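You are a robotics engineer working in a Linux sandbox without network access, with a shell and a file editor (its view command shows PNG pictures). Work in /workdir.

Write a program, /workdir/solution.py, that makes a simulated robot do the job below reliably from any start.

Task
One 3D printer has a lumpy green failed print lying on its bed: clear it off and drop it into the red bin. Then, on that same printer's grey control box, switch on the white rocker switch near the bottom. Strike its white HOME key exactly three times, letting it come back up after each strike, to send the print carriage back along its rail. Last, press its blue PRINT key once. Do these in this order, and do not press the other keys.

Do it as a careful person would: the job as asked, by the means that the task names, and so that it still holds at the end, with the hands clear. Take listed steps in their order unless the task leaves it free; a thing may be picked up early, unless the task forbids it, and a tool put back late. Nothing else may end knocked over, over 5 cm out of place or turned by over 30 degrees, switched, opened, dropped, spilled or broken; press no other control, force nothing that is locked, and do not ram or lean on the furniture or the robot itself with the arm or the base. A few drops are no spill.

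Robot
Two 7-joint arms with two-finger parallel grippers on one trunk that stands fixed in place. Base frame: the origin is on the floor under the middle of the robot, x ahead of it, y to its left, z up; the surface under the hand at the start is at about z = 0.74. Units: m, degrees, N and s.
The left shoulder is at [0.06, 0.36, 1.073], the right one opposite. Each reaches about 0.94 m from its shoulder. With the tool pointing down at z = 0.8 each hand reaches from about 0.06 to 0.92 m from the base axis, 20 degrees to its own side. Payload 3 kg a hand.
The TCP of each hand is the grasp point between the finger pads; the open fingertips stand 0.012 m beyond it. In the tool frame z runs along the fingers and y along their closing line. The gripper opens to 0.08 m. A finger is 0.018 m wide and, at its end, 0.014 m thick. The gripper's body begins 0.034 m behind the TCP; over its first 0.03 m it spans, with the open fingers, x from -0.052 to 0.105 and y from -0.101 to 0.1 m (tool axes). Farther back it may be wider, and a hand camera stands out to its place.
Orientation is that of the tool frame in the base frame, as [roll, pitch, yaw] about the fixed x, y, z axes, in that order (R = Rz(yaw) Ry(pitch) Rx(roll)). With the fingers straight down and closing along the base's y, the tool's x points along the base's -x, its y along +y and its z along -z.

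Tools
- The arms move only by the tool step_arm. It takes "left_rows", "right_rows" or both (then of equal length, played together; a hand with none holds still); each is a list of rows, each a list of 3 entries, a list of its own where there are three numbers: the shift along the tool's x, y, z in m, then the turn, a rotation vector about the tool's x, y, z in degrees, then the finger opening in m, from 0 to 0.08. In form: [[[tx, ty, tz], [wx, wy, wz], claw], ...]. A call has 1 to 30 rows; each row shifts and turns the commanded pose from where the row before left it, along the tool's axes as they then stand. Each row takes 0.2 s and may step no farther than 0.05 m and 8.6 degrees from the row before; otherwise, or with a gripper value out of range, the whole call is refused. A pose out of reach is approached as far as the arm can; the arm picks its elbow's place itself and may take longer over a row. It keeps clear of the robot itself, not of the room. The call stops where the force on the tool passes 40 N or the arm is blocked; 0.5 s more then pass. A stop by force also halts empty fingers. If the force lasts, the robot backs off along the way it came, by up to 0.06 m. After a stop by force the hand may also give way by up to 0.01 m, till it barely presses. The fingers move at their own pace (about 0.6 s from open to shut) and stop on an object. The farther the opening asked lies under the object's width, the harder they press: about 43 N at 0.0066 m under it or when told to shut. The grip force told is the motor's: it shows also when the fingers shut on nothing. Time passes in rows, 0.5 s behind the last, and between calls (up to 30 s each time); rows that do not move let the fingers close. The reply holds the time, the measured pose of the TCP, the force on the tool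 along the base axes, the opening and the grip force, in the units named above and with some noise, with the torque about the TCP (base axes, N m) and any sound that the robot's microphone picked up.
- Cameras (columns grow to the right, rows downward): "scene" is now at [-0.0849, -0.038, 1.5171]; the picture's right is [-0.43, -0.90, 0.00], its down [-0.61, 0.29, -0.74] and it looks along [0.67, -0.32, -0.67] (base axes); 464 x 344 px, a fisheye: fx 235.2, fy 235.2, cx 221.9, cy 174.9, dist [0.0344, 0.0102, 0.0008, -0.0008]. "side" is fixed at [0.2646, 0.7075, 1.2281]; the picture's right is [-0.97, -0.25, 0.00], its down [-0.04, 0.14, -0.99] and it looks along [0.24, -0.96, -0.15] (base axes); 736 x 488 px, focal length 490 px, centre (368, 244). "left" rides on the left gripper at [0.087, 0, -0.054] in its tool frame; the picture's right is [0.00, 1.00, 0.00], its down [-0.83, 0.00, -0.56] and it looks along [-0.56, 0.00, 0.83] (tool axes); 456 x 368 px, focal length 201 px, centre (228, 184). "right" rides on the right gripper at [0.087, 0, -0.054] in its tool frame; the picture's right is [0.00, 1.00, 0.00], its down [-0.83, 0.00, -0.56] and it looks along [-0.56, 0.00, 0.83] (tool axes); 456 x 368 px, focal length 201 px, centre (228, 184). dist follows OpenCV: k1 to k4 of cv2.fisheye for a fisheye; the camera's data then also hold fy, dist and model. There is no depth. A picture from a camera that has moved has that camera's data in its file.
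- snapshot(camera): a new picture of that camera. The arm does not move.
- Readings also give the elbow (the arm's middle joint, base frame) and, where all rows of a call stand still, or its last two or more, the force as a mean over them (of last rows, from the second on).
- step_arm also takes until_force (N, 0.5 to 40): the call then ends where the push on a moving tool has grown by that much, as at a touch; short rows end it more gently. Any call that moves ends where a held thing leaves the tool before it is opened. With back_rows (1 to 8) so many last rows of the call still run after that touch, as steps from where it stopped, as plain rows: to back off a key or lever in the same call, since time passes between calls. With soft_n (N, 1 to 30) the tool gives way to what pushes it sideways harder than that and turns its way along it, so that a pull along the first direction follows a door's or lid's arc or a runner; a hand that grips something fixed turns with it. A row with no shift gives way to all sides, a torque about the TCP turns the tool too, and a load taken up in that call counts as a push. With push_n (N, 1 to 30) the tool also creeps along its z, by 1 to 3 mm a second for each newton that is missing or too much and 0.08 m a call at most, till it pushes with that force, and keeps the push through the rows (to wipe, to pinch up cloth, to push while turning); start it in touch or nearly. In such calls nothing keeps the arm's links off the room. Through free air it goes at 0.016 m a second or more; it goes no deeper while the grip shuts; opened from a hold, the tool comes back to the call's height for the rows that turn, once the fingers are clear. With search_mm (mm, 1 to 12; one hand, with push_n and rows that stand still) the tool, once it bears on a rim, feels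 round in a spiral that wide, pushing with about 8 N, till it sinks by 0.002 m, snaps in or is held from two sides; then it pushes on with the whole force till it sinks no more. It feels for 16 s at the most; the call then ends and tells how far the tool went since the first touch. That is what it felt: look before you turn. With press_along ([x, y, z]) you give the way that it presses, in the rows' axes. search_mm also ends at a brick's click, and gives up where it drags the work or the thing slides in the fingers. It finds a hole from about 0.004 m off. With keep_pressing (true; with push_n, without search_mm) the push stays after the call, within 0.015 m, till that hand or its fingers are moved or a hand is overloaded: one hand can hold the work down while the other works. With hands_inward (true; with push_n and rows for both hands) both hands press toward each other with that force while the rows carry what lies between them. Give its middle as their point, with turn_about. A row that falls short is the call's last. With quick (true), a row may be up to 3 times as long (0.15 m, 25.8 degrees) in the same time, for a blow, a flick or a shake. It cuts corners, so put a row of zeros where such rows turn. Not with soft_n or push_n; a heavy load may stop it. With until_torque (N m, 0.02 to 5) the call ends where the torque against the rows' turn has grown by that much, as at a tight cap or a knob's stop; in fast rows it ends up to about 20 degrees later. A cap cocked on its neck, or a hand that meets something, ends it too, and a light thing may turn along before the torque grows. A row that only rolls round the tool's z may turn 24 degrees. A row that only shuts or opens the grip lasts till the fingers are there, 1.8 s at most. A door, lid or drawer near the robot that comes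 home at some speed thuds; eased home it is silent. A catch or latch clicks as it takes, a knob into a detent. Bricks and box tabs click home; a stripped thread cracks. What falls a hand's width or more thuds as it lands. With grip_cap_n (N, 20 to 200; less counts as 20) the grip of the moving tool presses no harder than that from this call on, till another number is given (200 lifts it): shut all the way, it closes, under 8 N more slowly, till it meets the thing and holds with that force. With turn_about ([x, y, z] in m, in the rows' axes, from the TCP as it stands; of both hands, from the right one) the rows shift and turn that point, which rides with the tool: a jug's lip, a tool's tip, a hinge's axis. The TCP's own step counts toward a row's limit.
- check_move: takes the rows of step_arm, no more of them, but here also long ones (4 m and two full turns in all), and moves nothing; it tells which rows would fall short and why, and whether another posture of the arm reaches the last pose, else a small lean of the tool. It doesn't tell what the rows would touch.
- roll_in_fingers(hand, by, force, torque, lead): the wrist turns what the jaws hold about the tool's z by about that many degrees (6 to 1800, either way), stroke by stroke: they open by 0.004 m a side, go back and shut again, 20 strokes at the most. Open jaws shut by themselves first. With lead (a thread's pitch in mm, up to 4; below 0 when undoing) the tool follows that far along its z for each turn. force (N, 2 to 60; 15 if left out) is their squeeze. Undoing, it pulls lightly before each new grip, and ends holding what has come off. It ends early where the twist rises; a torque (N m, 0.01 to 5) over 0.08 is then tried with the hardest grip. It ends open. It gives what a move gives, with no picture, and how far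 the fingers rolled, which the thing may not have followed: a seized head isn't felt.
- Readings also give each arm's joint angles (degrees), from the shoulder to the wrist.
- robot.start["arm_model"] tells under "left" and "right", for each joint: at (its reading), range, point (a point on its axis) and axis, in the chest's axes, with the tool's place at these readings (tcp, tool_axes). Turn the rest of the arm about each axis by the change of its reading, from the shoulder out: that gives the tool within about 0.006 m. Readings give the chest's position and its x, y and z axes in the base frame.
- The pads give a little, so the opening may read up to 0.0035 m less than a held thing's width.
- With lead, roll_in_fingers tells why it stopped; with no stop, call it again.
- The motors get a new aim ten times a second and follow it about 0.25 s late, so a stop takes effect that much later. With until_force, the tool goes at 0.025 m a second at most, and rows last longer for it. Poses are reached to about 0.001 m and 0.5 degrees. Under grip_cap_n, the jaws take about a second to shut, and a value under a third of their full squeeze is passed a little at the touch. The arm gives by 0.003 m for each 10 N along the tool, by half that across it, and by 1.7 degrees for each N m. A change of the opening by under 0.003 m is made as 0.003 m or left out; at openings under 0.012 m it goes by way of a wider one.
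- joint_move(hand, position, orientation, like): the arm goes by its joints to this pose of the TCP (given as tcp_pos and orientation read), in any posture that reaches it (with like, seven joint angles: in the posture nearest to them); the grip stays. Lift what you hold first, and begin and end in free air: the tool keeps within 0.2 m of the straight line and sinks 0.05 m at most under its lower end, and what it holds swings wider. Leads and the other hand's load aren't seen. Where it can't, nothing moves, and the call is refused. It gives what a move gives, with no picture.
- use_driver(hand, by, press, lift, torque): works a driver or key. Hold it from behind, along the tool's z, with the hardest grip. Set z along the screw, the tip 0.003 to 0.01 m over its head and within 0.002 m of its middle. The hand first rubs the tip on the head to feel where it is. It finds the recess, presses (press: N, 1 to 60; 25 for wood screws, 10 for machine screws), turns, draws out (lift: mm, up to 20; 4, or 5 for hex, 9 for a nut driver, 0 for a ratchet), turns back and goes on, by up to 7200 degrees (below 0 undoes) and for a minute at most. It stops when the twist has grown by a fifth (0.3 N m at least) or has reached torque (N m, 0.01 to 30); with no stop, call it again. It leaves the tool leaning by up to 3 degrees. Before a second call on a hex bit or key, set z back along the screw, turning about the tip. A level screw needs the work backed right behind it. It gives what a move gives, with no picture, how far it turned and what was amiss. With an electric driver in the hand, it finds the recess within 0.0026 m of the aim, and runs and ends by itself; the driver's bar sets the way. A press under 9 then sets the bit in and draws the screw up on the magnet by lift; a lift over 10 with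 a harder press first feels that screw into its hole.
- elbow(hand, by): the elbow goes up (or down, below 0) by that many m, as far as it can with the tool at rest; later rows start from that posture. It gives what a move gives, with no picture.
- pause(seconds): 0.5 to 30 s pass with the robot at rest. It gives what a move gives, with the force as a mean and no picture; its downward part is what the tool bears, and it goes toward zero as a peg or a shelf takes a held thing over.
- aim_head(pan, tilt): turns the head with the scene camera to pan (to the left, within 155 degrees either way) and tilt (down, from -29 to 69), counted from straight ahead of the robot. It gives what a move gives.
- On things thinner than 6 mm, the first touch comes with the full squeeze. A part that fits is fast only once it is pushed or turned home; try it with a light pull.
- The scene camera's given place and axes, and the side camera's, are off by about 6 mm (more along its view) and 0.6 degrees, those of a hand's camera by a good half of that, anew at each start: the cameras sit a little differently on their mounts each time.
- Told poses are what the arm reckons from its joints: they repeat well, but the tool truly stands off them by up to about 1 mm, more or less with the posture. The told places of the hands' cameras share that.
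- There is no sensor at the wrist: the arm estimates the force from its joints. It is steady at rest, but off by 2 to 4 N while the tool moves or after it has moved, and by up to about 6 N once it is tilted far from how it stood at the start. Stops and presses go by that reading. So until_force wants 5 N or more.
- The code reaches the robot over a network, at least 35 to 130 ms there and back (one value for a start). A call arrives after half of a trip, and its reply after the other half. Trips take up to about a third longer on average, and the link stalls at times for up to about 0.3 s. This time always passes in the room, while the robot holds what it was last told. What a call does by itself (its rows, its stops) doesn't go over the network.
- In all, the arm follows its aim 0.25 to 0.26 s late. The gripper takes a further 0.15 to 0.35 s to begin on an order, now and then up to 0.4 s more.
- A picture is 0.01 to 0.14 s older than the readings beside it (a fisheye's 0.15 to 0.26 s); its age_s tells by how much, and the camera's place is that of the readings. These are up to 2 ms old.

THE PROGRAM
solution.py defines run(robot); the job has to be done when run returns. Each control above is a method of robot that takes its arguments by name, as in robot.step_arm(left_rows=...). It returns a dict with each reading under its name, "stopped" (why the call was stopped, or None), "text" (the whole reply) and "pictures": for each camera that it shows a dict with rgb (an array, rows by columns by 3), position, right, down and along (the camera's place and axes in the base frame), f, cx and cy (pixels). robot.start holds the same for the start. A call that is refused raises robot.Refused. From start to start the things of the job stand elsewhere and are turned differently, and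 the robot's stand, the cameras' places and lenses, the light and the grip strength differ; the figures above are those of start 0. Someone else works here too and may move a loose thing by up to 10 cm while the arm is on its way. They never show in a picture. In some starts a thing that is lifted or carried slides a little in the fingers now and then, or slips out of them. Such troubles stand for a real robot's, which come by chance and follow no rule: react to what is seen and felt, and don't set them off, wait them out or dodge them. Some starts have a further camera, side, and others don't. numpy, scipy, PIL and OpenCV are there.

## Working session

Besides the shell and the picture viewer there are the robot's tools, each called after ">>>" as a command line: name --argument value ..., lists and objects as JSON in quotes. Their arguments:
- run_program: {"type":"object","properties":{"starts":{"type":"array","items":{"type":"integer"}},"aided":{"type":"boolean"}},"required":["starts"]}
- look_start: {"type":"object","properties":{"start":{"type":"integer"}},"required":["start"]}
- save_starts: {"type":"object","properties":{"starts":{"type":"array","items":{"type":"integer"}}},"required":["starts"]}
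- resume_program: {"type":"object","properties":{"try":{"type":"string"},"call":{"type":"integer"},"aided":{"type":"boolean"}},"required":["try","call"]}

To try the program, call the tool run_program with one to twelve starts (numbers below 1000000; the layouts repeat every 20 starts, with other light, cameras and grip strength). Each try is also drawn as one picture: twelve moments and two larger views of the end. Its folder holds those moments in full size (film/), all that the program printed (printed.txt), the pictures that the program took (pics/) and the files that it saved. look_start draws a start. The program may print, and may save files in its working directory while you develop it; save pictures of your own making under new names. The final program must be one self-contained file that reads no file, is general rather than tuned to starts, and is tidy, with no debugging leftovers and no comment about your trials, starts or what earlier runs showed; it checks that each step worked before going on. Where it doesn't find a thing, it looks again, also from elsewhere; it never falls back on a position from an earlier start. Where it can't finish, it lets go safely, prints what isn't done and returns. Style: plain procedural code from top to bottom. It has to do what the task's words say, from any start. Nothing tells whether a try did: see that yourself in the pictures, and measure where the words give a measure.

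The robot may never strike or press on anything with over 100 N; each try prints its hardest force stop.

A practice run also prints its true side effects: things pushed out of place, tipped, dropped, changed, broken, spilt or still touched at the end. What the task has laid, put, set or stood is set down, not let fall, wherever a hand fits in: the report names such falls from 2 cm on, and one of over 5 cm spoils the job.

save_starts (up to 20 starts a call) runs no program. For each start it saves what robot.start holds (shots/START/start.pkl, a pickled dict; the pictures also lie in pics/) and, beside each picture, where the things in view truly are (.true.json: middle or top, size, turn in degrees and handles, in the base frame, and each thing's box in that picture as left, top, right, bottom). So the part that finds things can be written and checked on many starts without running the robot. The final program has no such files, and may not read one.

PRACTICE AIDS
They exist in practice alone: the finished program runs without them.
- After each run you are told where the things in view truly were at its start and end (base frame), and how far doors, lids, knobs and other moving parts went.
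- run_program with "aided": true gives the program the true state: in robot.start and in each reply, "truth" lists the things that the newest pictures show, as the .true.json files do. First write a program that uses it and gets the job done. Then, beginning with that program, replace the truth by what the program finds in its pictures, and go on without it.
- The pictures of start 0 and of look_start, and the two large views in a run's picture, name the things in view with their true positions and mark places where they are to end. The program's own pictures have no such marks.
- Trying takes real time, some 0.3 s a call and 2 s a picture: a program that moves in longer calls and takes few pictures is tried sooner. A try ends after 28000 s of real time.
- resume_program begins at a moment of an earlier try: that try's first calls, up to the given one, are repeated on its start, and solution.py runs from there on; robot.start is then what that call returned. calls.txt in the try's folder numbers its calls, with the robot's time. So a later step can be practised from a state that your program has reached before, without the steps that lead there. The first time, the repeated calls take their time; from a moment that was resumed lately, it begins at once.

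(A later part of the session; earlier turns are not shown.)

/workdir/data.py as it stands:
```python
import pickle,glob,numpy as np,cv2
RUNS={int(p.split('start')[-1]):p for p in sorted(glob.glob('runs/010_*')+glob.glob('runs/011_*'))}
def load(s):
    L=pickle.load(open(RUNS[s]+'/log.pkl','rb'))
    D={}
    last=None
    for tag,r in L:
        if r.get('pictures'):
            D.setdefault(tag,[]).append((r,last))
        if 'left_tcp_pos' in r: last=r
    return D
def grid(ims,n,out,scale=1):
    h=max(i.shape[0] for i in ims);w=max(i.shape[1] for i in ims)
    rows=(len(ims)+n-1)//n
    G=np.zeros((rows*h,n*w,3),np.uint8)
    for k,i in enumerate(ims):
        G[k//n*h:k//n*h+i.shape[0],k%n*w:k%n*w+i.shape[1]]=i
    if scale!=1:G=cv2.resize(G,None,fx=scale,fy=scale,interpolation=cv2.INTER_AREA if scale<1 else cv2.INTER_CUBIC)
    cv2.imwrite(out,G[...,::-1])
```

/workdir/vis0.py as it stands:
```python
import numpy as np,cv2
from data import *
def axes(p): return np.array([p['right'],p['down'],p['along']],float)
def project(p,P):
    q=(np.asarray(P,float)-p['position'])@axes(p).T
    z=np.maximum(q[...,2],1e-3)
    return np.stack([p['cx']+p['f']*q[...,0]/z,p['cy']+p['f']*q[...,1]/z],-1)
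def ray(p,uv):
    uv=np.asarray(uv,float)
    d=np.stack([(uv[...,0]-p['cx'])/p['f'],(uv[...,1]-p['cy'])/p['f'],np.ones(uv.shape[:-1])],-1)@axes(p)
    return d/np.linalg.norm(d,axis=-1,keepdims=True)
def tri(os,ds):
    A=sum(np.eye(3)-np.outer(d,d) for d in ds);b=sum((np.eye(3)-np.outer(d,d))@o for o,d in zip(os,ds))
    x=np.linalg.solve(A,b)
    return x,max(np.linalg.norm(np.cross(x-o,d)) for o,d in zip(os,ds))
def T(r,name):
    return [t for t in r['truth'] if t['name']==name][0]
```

View /workdir/v/a.png

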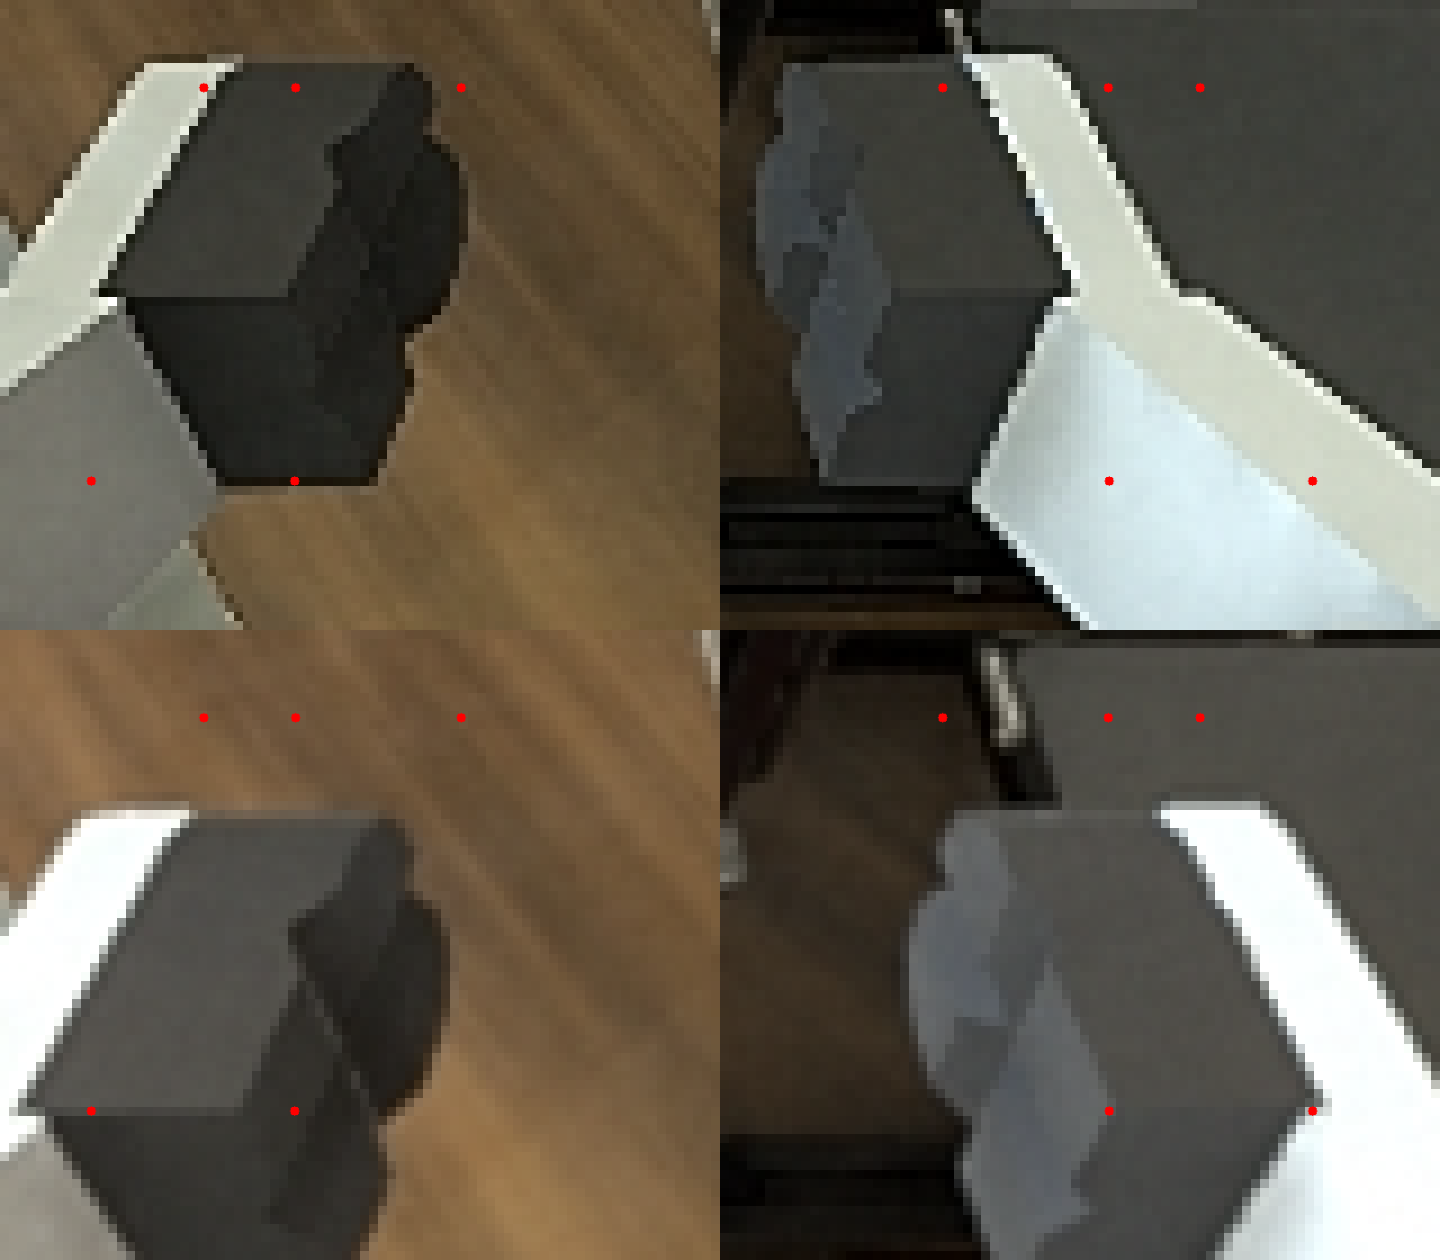

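```bash
cd /workdir && cat > cal1.py <<'E'
from vis0 import *
from scipy.ndimage import map_coordinates
from scipy.spatial.transform import Rotation as Rot
import time
np.set_printoptions(precision=1,suppress=True,linewidth=200)
def calibrate(pic,tcp,R,width):
    grey=cv2.GaussianBlur(pic['rgb'].astype(np.float32).mean(2),(0,0),1.0)
    t=np.linspace(0,1,8)[:,None]
    edge=np.vstack([[0.009,0.009,0.010]+t*[0,0,-0.014],[0.007,0.008,-0.006]+t*[-0.014,0,0]])+[0,width/2,0]
    edge=np.vstack([edge,edge*[1,-1,1]])
    out=np.sign(edge[:,1:2])*[0,0.0008,0]
    best=np.zeros(3)
    for step,n in ((0.001,10),(0.00025,5)):
        g=np.arange(-n,n+1)*step
        shifts=best+np.stack(np.meshgrid(g,g,g),-1).reshape(-1,1,3)
        def look(P):
            uv=project(pic,tcp+(P+shifts)@R.T)-0.5
            return map_coordinates(grey,[uv[...,1],uv[...,0]],order=1)
        a,b=look(edge+out),look(edge-out)
        score=((a-b)/(a+b+10)).reshape(len(shifts),4,8).mean(2)
        score=np.sqrt(np.maximum(score,0)).mean(1)
        best=shifts[np.argmax(score),0]
    return best,score.max()
def pz(r,h): return np.array(r[h+'_tcp_pos']),Rot.from_euler('xyz',r[h+'_orientation'],degrees=True).as_matrix(),r[h+'_width']
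if __name__=='__main__':
  A=[];E=[]
  for s in sorted(RUNS):
    D=load(s)
    st=D['start'][0][0]
    t0=time.time()
    c0,q0=calibrate(st['pictures']['left'],*pz(st,'left'));dt=time.time()-t0
    r,last=D['K1'][0]
    c1,q1=calibrate(r['pictures']['left'],*pz(last,'left'))
    c2,q2=calibrate(st['pictures']['right'],*pz(st,'right'))
    r,last=D['B'][0]
    c3,q3=calibrate(r['pictures']['right'],*pz(last,'right'))
    key=np.array(T(D['K1'][0][0],'near printer print button')['handles'][0])
    os_=[];ds=[]
    for t in ['K1','K2','K3']:
        p=D[t][0][0]['pictures']['left'];im=cv2.GaussianBlur(p['rgb'].astype(np.float32),(0,0),0.7)
        R=pz(D[t][0][1],'left')[1]
        u=project(p,key)
        m=((im[...,2]-im[...,0])/(im.sum(2)+20)>0.10).astype(np.uint8)
        n,l,stt,c=cv2.connectedComponentsWithStats(m)
        i=1+np.argmin(np.linalg.norm(c[1:]-u,axis=1))
        os_.append(p['position']-R@c0);ds.append(ray(p,c[i]+0.5))
    x,e=tri(os_,ds)
    tcp,R,_=pz(st,'left')
    print(s,c0*1000,c1*1000,'%.2f %.2f'%(q0,q1),'|',c2*1000,c3*1000,'%.2f %.2f'%(q2,q3),'err',(x-key)*1000,R.T@(st['pictures']['left']['position']-tcp)*1000,'%.2f'%dt)
    A+=[c0,c2];E.append(x-key)
  print(np.mean(A,0)*1000,np.std(A,0)*1000,np.mean(E,0)*1000,np.std(E,0)*1000)
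E
python cal1.py
```

```text
0 [ 3.3 -1.  -5. ] [ 2.  -1.2 -6.2] 0.65 0.65 | [ 1.5 -1.8  0.2] [ 1.2 -1.8  0. ] 0.64 0.67 err [ 3.6  0.6 -0.6] [ 87.4   0.2 -53.6] 0.07
1 [-2.8 -2.3  6. ] [-2.8 -1.2  6.2] 0.62 0.63 | [ 1.2 -1.5  2.5] [ 0.8 -1.5  2.3] 0.66 0.67 err [ 4.9 -0.9  0.4] [ 86.4  -0.4 -53.4] 0.07
2 [-1.   0.2  1.8] [-1.2 -1.   1.8] 0.67 0.66 | [-0.2  3.3 -1.2] [-0.2  3.  -1.2] 0.63 0.64 err [ 3.7  1.3 -0.7] [ 86.8   0.6 -53.3] 0.07
3 [ 0.8 -1.   1. ] [0.2 0.  1.2] 0.64 0.64 | [-1.8  0.8 -4.2] [-2.   0.8 -4.5] 0.68 0.68 err [ 3.6 -2.2  0.2] [ 87.   -0.2 -53.5] 0.06
4 [-3.  -6.   7.2] [-2.5 -5.5  7.8] 0.68 0.69 | [-1.  -1.2  4. ] [-1.5 -1.2  3.8] 0.67 0.67 err [ 4.   0.3 -0.5] [ 86.1  -0.3 -53.4] 0.05
5 [5.2 2.8 1.5] [4.5 1.8 0.8] 0.68 0.67 | [ 3.3 -1.2 -3. ] [ 3.5 -1.5 -2.8] 0.67 0.67 err [ 0.   0.1 -0. ] [ 87.3   0.5 -53.2] 0.06
6 [-1.  -0.5 -1. ] [-2.  -0.8 -1.2] 0.67 0.67 | [ 0.  -0.2 -0.8] [ 0.  -0.2 -0.8] 0.67 0.68 err [2.  1.2 0.5] [ 87.3  -0.  -53.5] 0.06
7 [-1.  -2.5 -1.5] [-2.  -1.5 -2.3] 0.67 0.67 | [-6.  -2.3  6.5] [-6.2 -2.8  7.2] 0.64 0.66 err [ 3.8  0.2 -0.3] [ 87.1  -0.5 -53. ] 0.06
8 [ 5. -2.  0.] [ 5.2 -2.3  0. ] 0.66 0.66 | [-2.  -1.8  4.2] [-1.2 -1.8  5.5] 0.65 0.65 err [5.7 0.4 0.4] [ 85.9  -0.2 -53.4] 0.06
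9 [-2.  -0.2 -1.5] [-1.8  0.2 -1.8] 0.66 0.67 | [ 6.2 -1.2 -3.3] [ 6.  -2.3 -3.8] 0.64 0.65 err [ 5.6  0.1 -0.8] [ 86.2  -0.4 -53.5] 0.06
10 [ 5.2 -0.5  1. ] [ 4.2 -0.5  0.2] 0.66 0.67 | [ 3.   4.  -1.2] [ 2.8  3.8 -1. ] 0.62 0.64 err [ 4.1  0.2 -1.6] [ 87.3   0.1 -53.4] 0.06
11 [ 0.5 -2.3 -2.3] [ 1.2 -3.8 -1.2] 0.65 0.66 | [ 2.8  0.2 -0.5] [ 2.8  0.  -0.8] 0.64 0.66 err [ 1.8 -0.1 -0.2] [ 86.2   0.3 -53.1] 0.06
12 [0.  1.2 3.3] [ 0.  -0.8  2.5] 0.64 0.66 | [ 2.3  0.8 -5. ] [ 2.3  0.8 -5.5] 0.63 0.66 err [2.8 2.9 0.5] [ 86.3   0.7 -53. ] 0.06
13 [ 1.2  0.  -3.8] [ 0.5  1.2 -4.8] 0.69 0.66 | [ 0.8 -1.8  0. ] [ 0.8 -2.   0. ] 0.66 0.68 err [ 2.9  0.1 -1.2] [ 87.   -0.7 -53.4] 0.06
14 [-5.5 -0.8  2.8] [-5.8  0.8  2.5] 0.66 0.65 | [ 2.3  0.  -4.2] [ 2.5  0.  -4.2] 0.63 0.64 err [ 4.9 -2.1 -0.2] [ 86.7  -0.9 -53.3] 0.06
15 [-2.   1.   2.5] [-1.8  0.5  2.3] 0.67 0.65 | [ 2.8  0.5 -3. ] [ 3.   0.8 -3. ] 0.67 0.68 err [6.  1.9 2.8] [ 86.2   0.1 -53.1] 0.06
[ 0.6 -0.5  0.1] [2.9 1.9 3.3] [ 3.7  0.3 -0.1] [1.5 1.3 1. ]
```

```bash
cd /workdir && cat > st0.py <<'E'
from cal1 import *
np.set_printoptions(precision=2,suppress=True,linewidth=200)
ims=[]
for s in sorted(RUNS):
    D=load(s);r=D['A'][0][0];p=r['pictures']['right']
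    im=cv2.GaussianBlur(p['rgb'].astype(np.float32),(0,0),0.8)
    R,G,B=im[...,0],im[...,1],im[...,2]
    green=(G-np.maximum(R,B))/(G+20)
    red=(R-G-2*np.abs(G-B))/(R+20)
    u=project(p,T(r,'failed print')['centre']).astype(int)
    m=np.ones(green.shape,bool);m[u[1]-20:u[1]+20,u[0]-20:u[0]+20]=False
    h=np.histogram(red,np.arange(-0.1,0.81,0.1))[0]
    print(s,'green in',np.percentile(green[u[1]-5:u[1]+5,u[0]-5:u[0]+5],[10,50,90]),'out max %.2f'%green[m].max(),'red hist',h)
    if s in (0,1,4,12,7,8):
        ims+= [p['rgb'],np.dstack([np.clip(red*400,0,255),np.clip(green*600,0,255),(red>0.28)*120]).astype(np.uint8)]
grid(ims,4,'v/a.png')
E
python st0.py
```

```text
0 green in [0.16 0.19 0.23] out max 0.01 red hist [17884  1723   489  2032  5431  4633   168     0     0]
1 green in [0.21 0.25 0.27] out max 0.05 red hist [28143  3926   727   799  2979  5334   480     0     0]
2 green in [0.14 0.19 0.23] out max 0.01 red hist [12424  1482   629  1958  5340  2094    81     0     0]
3 green in [0.23 0.26 0.31] out max 0.02 red hist [65212  5751   476   905  2325  6330   708     0     0]
4 green in [0.18 0.22 0.27] out max 0.05 red hist [19516  2458   443  1012  7978  3335   309     0     0]
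5 green in [0.13 0.18 0.23] out max -0.00 red hist [20854  3337   527  1065  3989  4426   213     0     0]
6 green in [0.24 0.26 0.29] out max 0.04 red hist [27795  2873   494   905  3570  4492   583     0     0]
7 green in [0.2  0.23 0.26] out max 0.04 red hist [35452  5069   661  1041  3475  4215   412     0     0]
8 green in [0.19 0.21 0.24] out max 0.09 red hist [28215  5511   745  1463  4516  2976   350     0     0]
9 green in [0.16 0.24 0.28] out max 0.02 red hist [41074  3686   613   778  2893  6187   240     0     0]
10 green in [0.1  0.19 0.23] out max 0.01 red hist [32007  2827   470  1134  4223  5056   407     0     0]
11 green in [0.18 0.23 0.26] out max 0.05 red hist [15477  2436   710  2211  6156  2435   235     0     0]
12 green in [0.16 0.23 0.3 ] out max 0.01 red hist [61098 13428   444   541  2634  5949  1812     1     0]
13 green in [0.13 0.17 0.19] out max -0.01 red hist [23396  5069   695   900  3490  4737   505     4     0]
14 green in [0.19 0.23 0.27] out max 0.03 red hist [18006  2668   614  2298  6604  2409   141     0     0]
15 green in [0.25 0.28 0.31] out max 0.03 red hist [15227  1413   649  1330  5670  4877   200     0     0]
```

View /workdir/v/a.png

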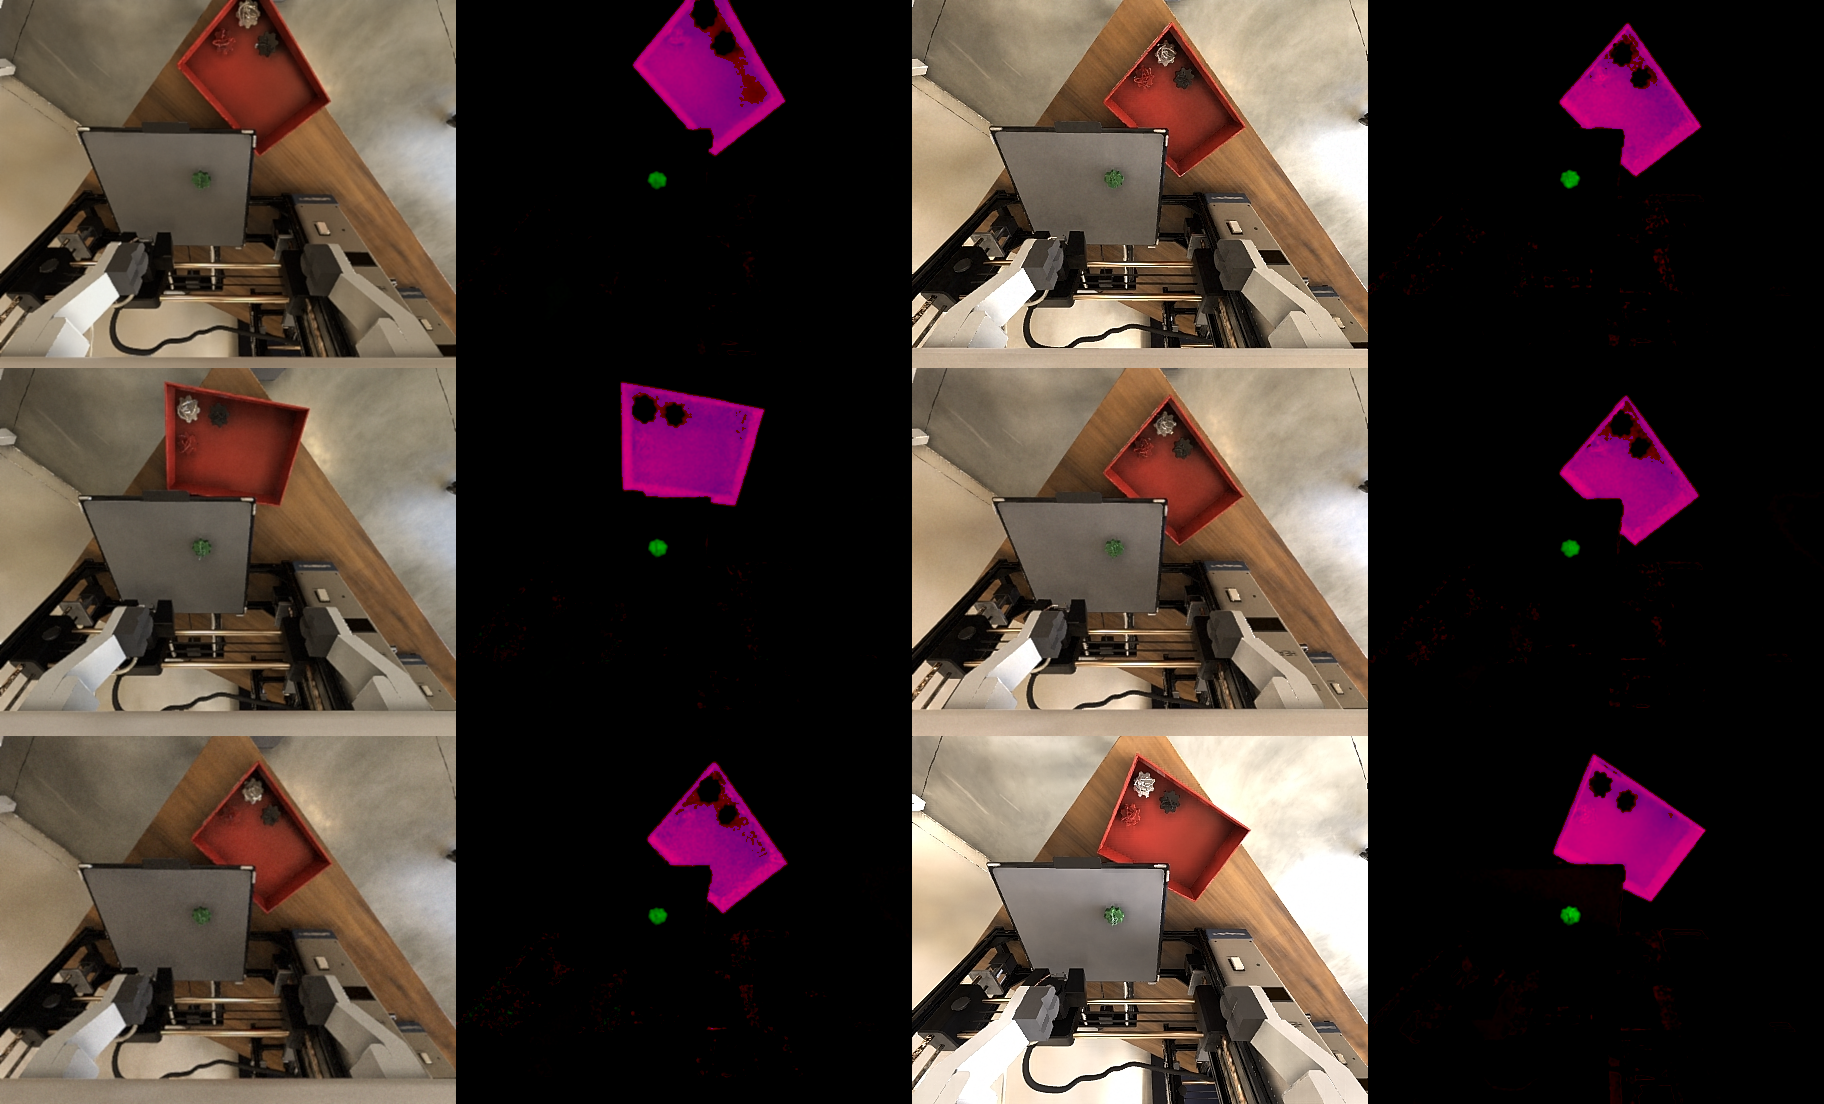

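```bash
cd /workdir && cat > part_vision.py <<'E'
"""Put the green failed print into the red bin, switch its printer on, strike HOME three times and press PRINT."""
import itertools

import cv2
import numpy as np
from scipy.ndimage import map_coordinates
from scipy.optimize import least_squares
from scipy.spatial.transform import Rotation

UP = np.array([0.0, 0.0, 1.0])

now = {}
mount = {}


class GiveUp(Exception):
    """The job cannot be carried on."""


# ---------------------------------------------------------------- cameras

def make_view(picture, offset):
    """A hand camera's picture, with the camera's place corrected by an offset along its own axes."""
    axes = np.array([picture["right"], picture["down"], picture["along"]], float)
    return {"rgb": cv2.GaussianBlur(np.asarray(picture["rgb"], np.float32), (0, 0), 0.8),
            "eye": np.array(picture["position"]) + offset @ axes, "axes": axes,
            "f": picture["f"], "centre": np.array([picture["cx"], picture["cy"]]) - 0.5}


def project(view, points):
    local = (np.asarray(points) - view["eye"]) @ view["axes"].T
    return view["centre"] + view["f"] * local[..., :2] / np.maximum(local[..., 2:], 1e-3)


def rays(view, pixels):
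    flat = (np.asarray(pixels, float) - view["centre"]) / view["f"]
    return flat @ view["axes"][:2] + view["axes"][2]


def on_plane(view, pixels, point, normal=UP):
    """Where the rays through these pixels meet a plane."""
    along = rays(view, pixels)
    return view["eye"] + along * ((point - view["eye"]) @ normal / (along @ normal))[..., None]


def sample(view, image, points):
    """The values of a one-channel image at these points of the room; NaN outside the picture."""
    pixels = project(view, points)
    return map_coordinates(image, [pixels[..., 1], pixels[..., 0]], order=1, cval=np.nan)


def calibrate(picture, tcp, turn, opening):
    """How far the camera sits from its told place, from the edges between the white fingers and their dark pads."""
    view = make_view(picture, np.zeros(3))
    grey = view["rgb"].mean(2)
    run = np.linspace(0, 0.014, 8)[:, None]
    edge = np.vstack([[0.009, 0.009, 0.010] - run * [0, 0, 1], [0.007, 0.008, -0.006] - run * [1, 0, 0]])
    edge[:, 1] += opening / 2
    edge = np.vstack([edge, edge * [1, -1, 1]])
    outward = np.sign(edge[:, 1:2]) * [0, 0.0008, 0]
    best = np.zeros(3)
    for step, count in ((0.001, 12), (0.00025, 5)):
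        line = np.arange(-count, count + 1) * step
        shifts = best + np.stack(np.meshgrid(line, line, line), -1).reshape(-1, 1, 3)
        white, dark = (sample(view, grey, tcp + (edge + side + shifts) @ turn.T) for side in (outward, -outward))
        contrast = np.nan_to_num((white - dark) / (white + dark + 10)).reshape(-1, 4, 8).mean(2)
        score = np.sqrt(np.maximum(contrast, 0)).mean(1)
        best = shifts[score.argmax(), 0]
    return -view["axes"] @ turn @ best if score.max() > 0.3 else np.zeros(3)


# ---------------------------------------------------------------- finding things

def blobs(mask, least):
    """The outlines of a mask's patches, largest first."""
    mask = cv2.morphologyEx(mask.astype(np.uint8), cv2.MORPH_CLOSE, np.ones((3, 3), np.uint8))
    outlines = cv2.findContours(mask, cv2.RETR_EXTERNAL, cv2.CHAIN_APPROX_NONE)[0]
    return sorted((o[:, 0] for o in outlines if cv2.contourArea(o) >= least), key=cv2.contourArea, reverse=True)


def middle(outline):
    moments = cv2.moments(outline)
    return np.array([moments["m10"], moments["m01"]]) / moments["m00"]


def at_border(view, pixels):
    rows, columns = view["rgb"].shape[:2]
    return ((pixels < 2) | (pixels > [columns - 3, rows - 3])).any(-1)


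def green_blobs(view):
    red, green, blue = cv2.split(view["rgb"])
    return blobs((green - np.maximum(red, blue)) / (green + 20) > 0.09, 15)


def redness(view):
    red, green, blue = cv2.split(view["rgb"])
    return (red - green - 2 * np.abs(green - blue)) / (red + 20)


def red_blobs(view):
    return blobs(cv2.GaussianBlur(redness(view), (0, 0), 0.8) > 0.18, 400)


def blue_blobs(view):
    """Round patches that are bluer than what lies around them."""
    red, _, blue = cv2.split(view["rgb"])
    blueness = (blue - red) / (blue + red + 20)
    around = cv2.medianBlur(np.uint8(127 + 127 * blueness), 91) / 127 - 1
    found = []
    for outline in blobs((blueness > 0.03) & (blueness - around > 0.14), 20):
        sides = np.array(cv2.minAreaRect(outline)[1])
        if sides.min() > 0.5 * sides.max() and 0.62 < cv2.contourArea(outline) / sides.prod() < 0.92:
            found.append(outline)
    return found


def triangulate(views, finder, smallest, largest, slack=0.004):
    """The places of things of this size that the finder shows in all the views."""
    places = []
    seen = [[o for o in finder(view) if not at_border(view, o).any()][:8] for view in views]
    for outlines in itertools.product(*seen):
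        along = [rays(view, middle(o)) for view, o in zip(views, outlines)]
        across = [np.eye(3) - np.outer(a, a) / (a @ a) for a in along]
        point = np.linalg.lstsq(sum(across), sum(m @ v["eye"] for m, v in zip(across, views)), rcond=None)[0]
        miss = max(np.linalg.norm(m @ (point - v["eye"])) for m, v in zip(across, views))
        sizes = [2 * np.sqrt(cv2.contourArea(o) / np.pi) * ((point - v["eye"]) @ v["axes"][2]) / v["f"]
                 for v, o in zip(views, outlines)]
        if miss < slack and smallest < min(sizes) and max(sizes) < largest:
            places.append(point)
    return places


def heading(yaw):
    """Rows: the level direction at this yaw, the direction to its left, and up."""
    return Rotation.from_euler("z", yaw, degrees=True).as_matrix().T


def corners(box, grow=0.0):
    """The corners of a level rectangle, given by its centre, yaw and half sides."""
    signs = np.array([[-1, -1], [1, -1], [1, 1], [-1, 1]])
    return box["centre"] + signs * (box["half"] + grow) @ heading(box["yaw"])[:2]


def outside(box, points):
    """How far points lie outside a level rectangle, seen from above; below zero inside."""
    over = np.abs((points - box["centre"]) @ heading(box["yaw"])[:2].T) - box["half"]
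    return np.linalg.norm(np.maximum(over, 0), axis=-1) + np.minimum(over.max(-1), 0)


def rectangle(points, height):
    """The smallest level rectangle round these points, with its yaw within 45 degrees of straight ahead."""
    centre, sides, yaw = cv2.minAreaRect(np.float32(points[:, :2] * 1000))
    quarters = round(yaw / 90)
    return {"centre": np.array([centre[0] / 1000, centre[1] / 1000, height]), "yaw": yaw - 90 * quarters,
            "half": np.roll(sides, quarters) / 2000}


def find_bed(view, lump):
    """The even sheet that the print lies on, with its rim."""
    height = lump[2] - 0.012
    line = np.arange(-0.36, 0.361, 0.002)
    ground = np.stack(np.meshgrid(lump[0] + line, lump[1] + line, [height]), -1)[:, :, 0]
    shade = np.dstack([sample(view, np.log(channel + 15), ground) for channel in cv2.split(view["rgb"])])
    shade = cv2.GaussianBlur(np.float32(shade), (0, 0), 1.0)
    slope = np.hypot(*np.gradient(shade, axis=(0, 1))).max(2)
    even = cv2.morphologyEx(np.uint8(slope < 0.035), cv2.MORPH_OPEN, np.ones((5, 5), np.uint8))
    patches = cv2.connectedComponents(even, connectivity=4)[1]
    near = patches[(np.linalg.norm(ground - lump, axis=-1) < 0.06) & (patches > 0)]
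    if not near.size:
        return None
    bed = rectangle(ground[patches == np.bincount(near).argmax()], height)
    bed["half"] += 0.016
    return bed if 0.08 < bed["half"].min() and bed["half"].max() < 0.22 else None


def find_bin(views, bed, known=None):
    """A box fitted to the red outline in the views. A known box keeps its size and is only found anew."""
    seen = []
    for view in views:
        for outline in red_blobs(view)[:1]:
            hull, cover = cv2.convexHull(outline), np.float32(project(view, corners(bed, 0.022)))
            free = [cv2.pointPolygonTest(hull, p, True) < 2 and cv2.pointPolygonTest(cover, p, False) < 0
                    for p in outline.astype(float)]
            edge = outline[np.array(free) & ~at_border(view, outline)]
            if len(edge) > 60:
                seen.append((view, outline, edge[::len(edge) // 60]))
    if len(seen) < (1 if known else 2):
        return None

    def as_box(numbers):
        x, y, yaw, length, width, rim, depth = np.r_[numbers, first[len(numbers):]]
        return {"centre": np.array([x, y, rim]), "yaw": 500 * yaw, "half": np.array([length, width]), "depth": depth}

    def misfit(numbers):
        box = as_box(numbers)
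        solid = np.vstack([corners(box), corners(box) - box["depth"] * UP])
        gaps = [[30 * (box["depth"] - first[6])]]
        for view, _, edge in seen:
            pixels = project(view, solid)
            hull = pixels[cv2.convexHull(np.float32(pixels), returnPoints=False)[:, 0]]
            normals = (np.roll(hull, -1, 0) - hull)[:, ::-1] * [1, -1]
            normals /= np.linalg.norm(normals, axis=1, keepdims=True) + 1e-9
            gaps.append(((edge[:, None] - hull) * normals).sum(2).max(1))
        return np.concatenate(gaps)

    view, outline, _ = max(seen, key=lambda s: len(s[1]) * (1 - 5 * at_border(s[0], s[1]).mean()))
    rim = known["centre"][2] if known else bed["centre"][2] - 0.04
    rough = rectangle(on_plane(view, outline, rim * UP), rim)
    shape = np.r_[known["half"], rim, known["depth"]] if known else np.r_[rough["half"], rim, 0.06]
    fits = []
    for yaw in [known["yaw"], rough["yaw"], rough["yaw"] + 90] if known else [rough["yaw"]]:
        first = np.r_[rough["centre"][:2], yaw / 500, shape]
        numbers = first[:3] if known else first
        for scale in (5.0, 1.0):
            fit = least_squares(misfit, numbers, loss="cauchy", f_scale=scale, x_scale=0.01, max_nfev=40)
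            numbers = fit.x
        fits.append((np.mean(np.abs(fit.fun) < 2), as_box(numbers)))
    share, box = max(fits, key=lambda f: f[0])
    return box if share > 0.6 and 0.04 < box["half"].min() and box["half"].max() < 0.25 else None


def find_clutter(view, tray, bed):
    """Points of the bin's floor where something lies, and the share of the floor that the view shows."""
    lines = [np.arange(-half + 0.014, half - 0.013, 0.002) for half in tray["half"]]
    floor = tray["centre"] + np.stack(np.meshgrid(*lines, [0.012 - tray["depth"]]), -1)[:, :, 0] @ heading(tray["yaw"])
    pixels = project(view, floor)
    shown = (outside(bed, on_plane(view, pixels, bed["centre"])) > 0.022) & ~at_border(view, pixels)
    shown &= outside(tray, on_plane(view, pixels, tray["centre"])) < -0.006
    shade = np.log(view["rgb"][..., 0] + 15)
    grain = cv2.GaussianBlur(np.abs(shade - cv2.GaussianBlur(shade, (0, 0), 2.0)), (0, 0), 1.5)
    grain = sample(view, grain, floor)
    if not shown.any():
        return floor[shown], 0.0
    lumpy = (sample(view, redness(view), floor) < 0.15) | (grain > max(0.018, 3 * np.median(grain[shown])))
    lumpy = cv2.morphologyEx(np.uint8(lumpy & shown), cv2.MORPH_OPEN, np.ones((5, 5), np.uint8))
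    return floor[lumpy > 0], shown.mean()
E
cat > t1.py <<'E'
import sys,time
from data import *
import part_vision as V
from cal1 import pz
np.set_printoptions(precision=1,suppress=True,linewidth=200)
def T(r,name): return [t for t in r['truth'] if t['name']==name][0]
ims=[]
for s in sorted(RUNS):
    D=load(s);st=D['start'][0][0]
    off=V.calibrate(st['pictures']['right'],*pz(st,'right'))
    W={t:V.make_view(D[t][-1][0]['pictures']['right'],off) for t in ['start','A','B','C','D','E','G','H','I']}
    g=np.array(T(st,'failed print')['centre']);b=T(st,'failed bin')
    t0=time.time()
    P=V.triangulate([W['start'],W['A'],W['B']],V.green_blobs,0.02,0.07)
    p=P[0]
    bed=V.find_bed(W['A'],p)
    tray=V.find_bin([W['start'],W['A'],W['B']],bed)
    t2=V.find_bin([W['G']],bed,tray)
    cl,sh=V.find_clutter(W['A'],tray,bed)
    dt=time.time()-t0
    g2=np.array(T(D['D'][0][0],'failed print')['centre'])
    near=[(V.on_plane(W[t],V.middle(V.green_blobs(W[t])[0]),p)-g2)[:2]*1000 for t in 'CDE']
    print(s,len(P),(p-g)*1000,*near,'bed',(bed['centre']-g)*1000,bed['half']*2000,'%.1f'%bed['yaw'],'bin',(tray['centre']-b['centre'])*1000,tray['half']*2000,'%.0f %.1f'%(tray['depth']*1000,(tray['yaw']-b['yaw']+45)%90-45),t2 and (t2['centre']-b['centre'])[:2]*1000,'%.2f %.2fs'%(sh,dt))
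    im=W['A']['rgb'].astype(np.uint8)
    for box in (bed,tray): cv2.polylines(im,[np.int32(np.round(V.project(W['A'],V.corners(box))))],True,(255,255,0),1)
    for u in V.project(W['A'],cl[::3]): cv2.circle(im,tuple(np.int32(u)),0,(0,255,255),-1)
    ims.append(im[:260,50:380])
grid(ims,4,'v/a.png',1.3)
E
python t1.py
```

```text
0 1 [ 0.9 -0.1 -5.4] [-1.   0.4] [-0.7  0.5] [-3.2  1. ] bed [ 61.9 -59.6 -17.4] [325.6 323.1] -1.0 bin [ 1.  -1.7 32.6] [214.9 157.3] 24 -1.0 [-1.6  0.2] 0.89 0.14s
1 1 [-1.4 -0.7 -4.3] [-1.1 -0.4] [-0.6 -0.2] [-1.2  0.2] bed [ 58.9 -59.  -16.3] [322. 321.] -0.7 bin [ 0.3 -1.2 29.3] [218.5 159.8] 11 -0.5 [0.4 0. ] 0.76 0.12s
2 1 [-5.1  1.  -2.8] [-4.3 -0.2] [-4.  -0.3] [-8.   0.3] bed [ 55.4 -56.7 -14.8] [319.9 319.5] -0.7 bin [-2.1 -1.8 30.1] [215.4 160.1] 43 -0.2 [-1.6 -0.2] 0.76 0.17s
3 1 [ 3.1  1.  -6. ] [1.6 0.8] [3.6 0.6] [7.  0.8] bed [ 63.1 -58.  -18. ] [324. 322.] 0.0 bin [ 2.9 -0.3 30.9] [216.3 158.7] 43 -0.1 [0.5 0.1] 0.84 0.11s
4 1 [-0.3  0.5 -4.3] [-1.4  0.7] [-1.6  0.7] [-0.9  1. ] bed [ 59.7 -56.4 -16.3] [322.9 324.6] -0.6 bin [-0.7 -1.9 31. ] [155.7 216.1] 5 -0.5 [-1.1  1. ] 0.88 0.10s
5 1 [ 0.3 -0.4 -5.4] [-0.2  0.1] [-0.7 -0.2] [-1.6  1.3] bed [ 61.1 -59.2 -17.4] [322.9 323.1] -0.8 bin [ 0.8 -1.6 29.4] [216.8 159.2] 16 -0.3 [-1.2 -0.5] 0.76 0.12s
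6 1 [-0.9 -0.  -4.4] [-1.4  0.8] [-0.8  0.6] [0.  0.9] bed [ 61.2 -58.7 -16.4] [324.9 321.2] -0.7 bin [-0.1 -2.2 30.6] [216.9 159.3] 14 -0.3 [-1.4 -0. ] 0.77 0.10s
7 1 [-1.7  2.  -4.5] [-0.5  0.9] [0.2 0.9] [-0.  1.] bed [ 60.3 -56.  -16.5] [324. 320.] 0.0 bin [-0.8  1.3 30.6] [159.7 215.2] 63 0.3 [-0.7  0.3] 0.79 0.11s
8 1 [-1.2 -0.1 -5.2] [-1.  -0.5] [ 0.7 -0.7] [ 1.1 -0.2] bed [ 59.7 -58.1 -17.2] [323.7 322.7] -0.6 bin [-0.3 -0.4 29.3] [215.8 159.7] 58 -0.3 [-0.4 -1.6] 0.77 0.12s
9 1 [-3.1 -0.2 -3.1] [-3.9  0.2] [-5.1  0.1] [-8.   0.5] bed [ 57.9 -57.2 -15.1] [322. 322.] 0.0 bin [-1.2 -1.6 29.4] [160.5 218.7] 8 -0.3 [-0.6  0.7] 0.75 0.10s
10 1 [-3.8  0.1 -3. ] [-3.4  0.2] [-4.4  0.5] [-7.  1.] bed [ 57.2 -54.9 -15. ] [318. 322.] 0.0 bin [-2.  -2.1 28.6] [217.  158.6] 47 -0.5 [-2.9 -0.5] 0.78 0.11s
11 1 [ 2.  -0.1 -6. ] [ 0.5 -0.4] [ 0.5 -0.6] [ 0.7 -0.8] bed [ 63.  -59.3 -18. ] [324.4 324.8] -0.5 bin [ 0.5 -2.9 32.4] [212.1 155.6] 51 -0.3 [-2.2  0.3] 0.94 0.12s
12 1 [-2.1  1.  -4.7] [-1.2  0.9] [-0.5  1. ] [0.  1.7] bed [ 58.6 -57.8 -16.7] [320.4 321.3] -0.6 bin [-2.4 -1.7 30.8] [157.  216.8] 15 0.1 [-2.   1.3] 0.79 0.11s
13 1 [ 3.6  0.3 -8.3] [2.2 0.6] [2.5 1.1] [3.  1.5] bed [ 65.  -60.4 -20.3] [327.3 325.7] -0.9 bin [ 2.  -1.  29.2] [159.9 218.1] 16 -0.2 [ 0.4 -0. ] 0.77 0.12s
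14 1 [-2.   1.4 -4.9] [-1.3  0.5] [-0.9  0.3] [-2.2  0.5] bed [ 59.7 -54.5 -16.9] [326.3 323. ] -0.7 bin [-2.8 -2.  34.6] [213.2 157.3] 45 -0.4 [-1.1  1.7] 0.86 0.10s
15 1 [ 1.4 -0.5 -6.8] [ 1.2 -0.1] [ 2.  -0.2] [5.2 0.3] bed [ 61.3 -59.7 -18.8] [322.7 323.9] -0.7 bin [ 0.7 -2.1 30.3] [158.2 216.2] 14 -0.5 [-0.3  1. ] 0.86 0.10s
```

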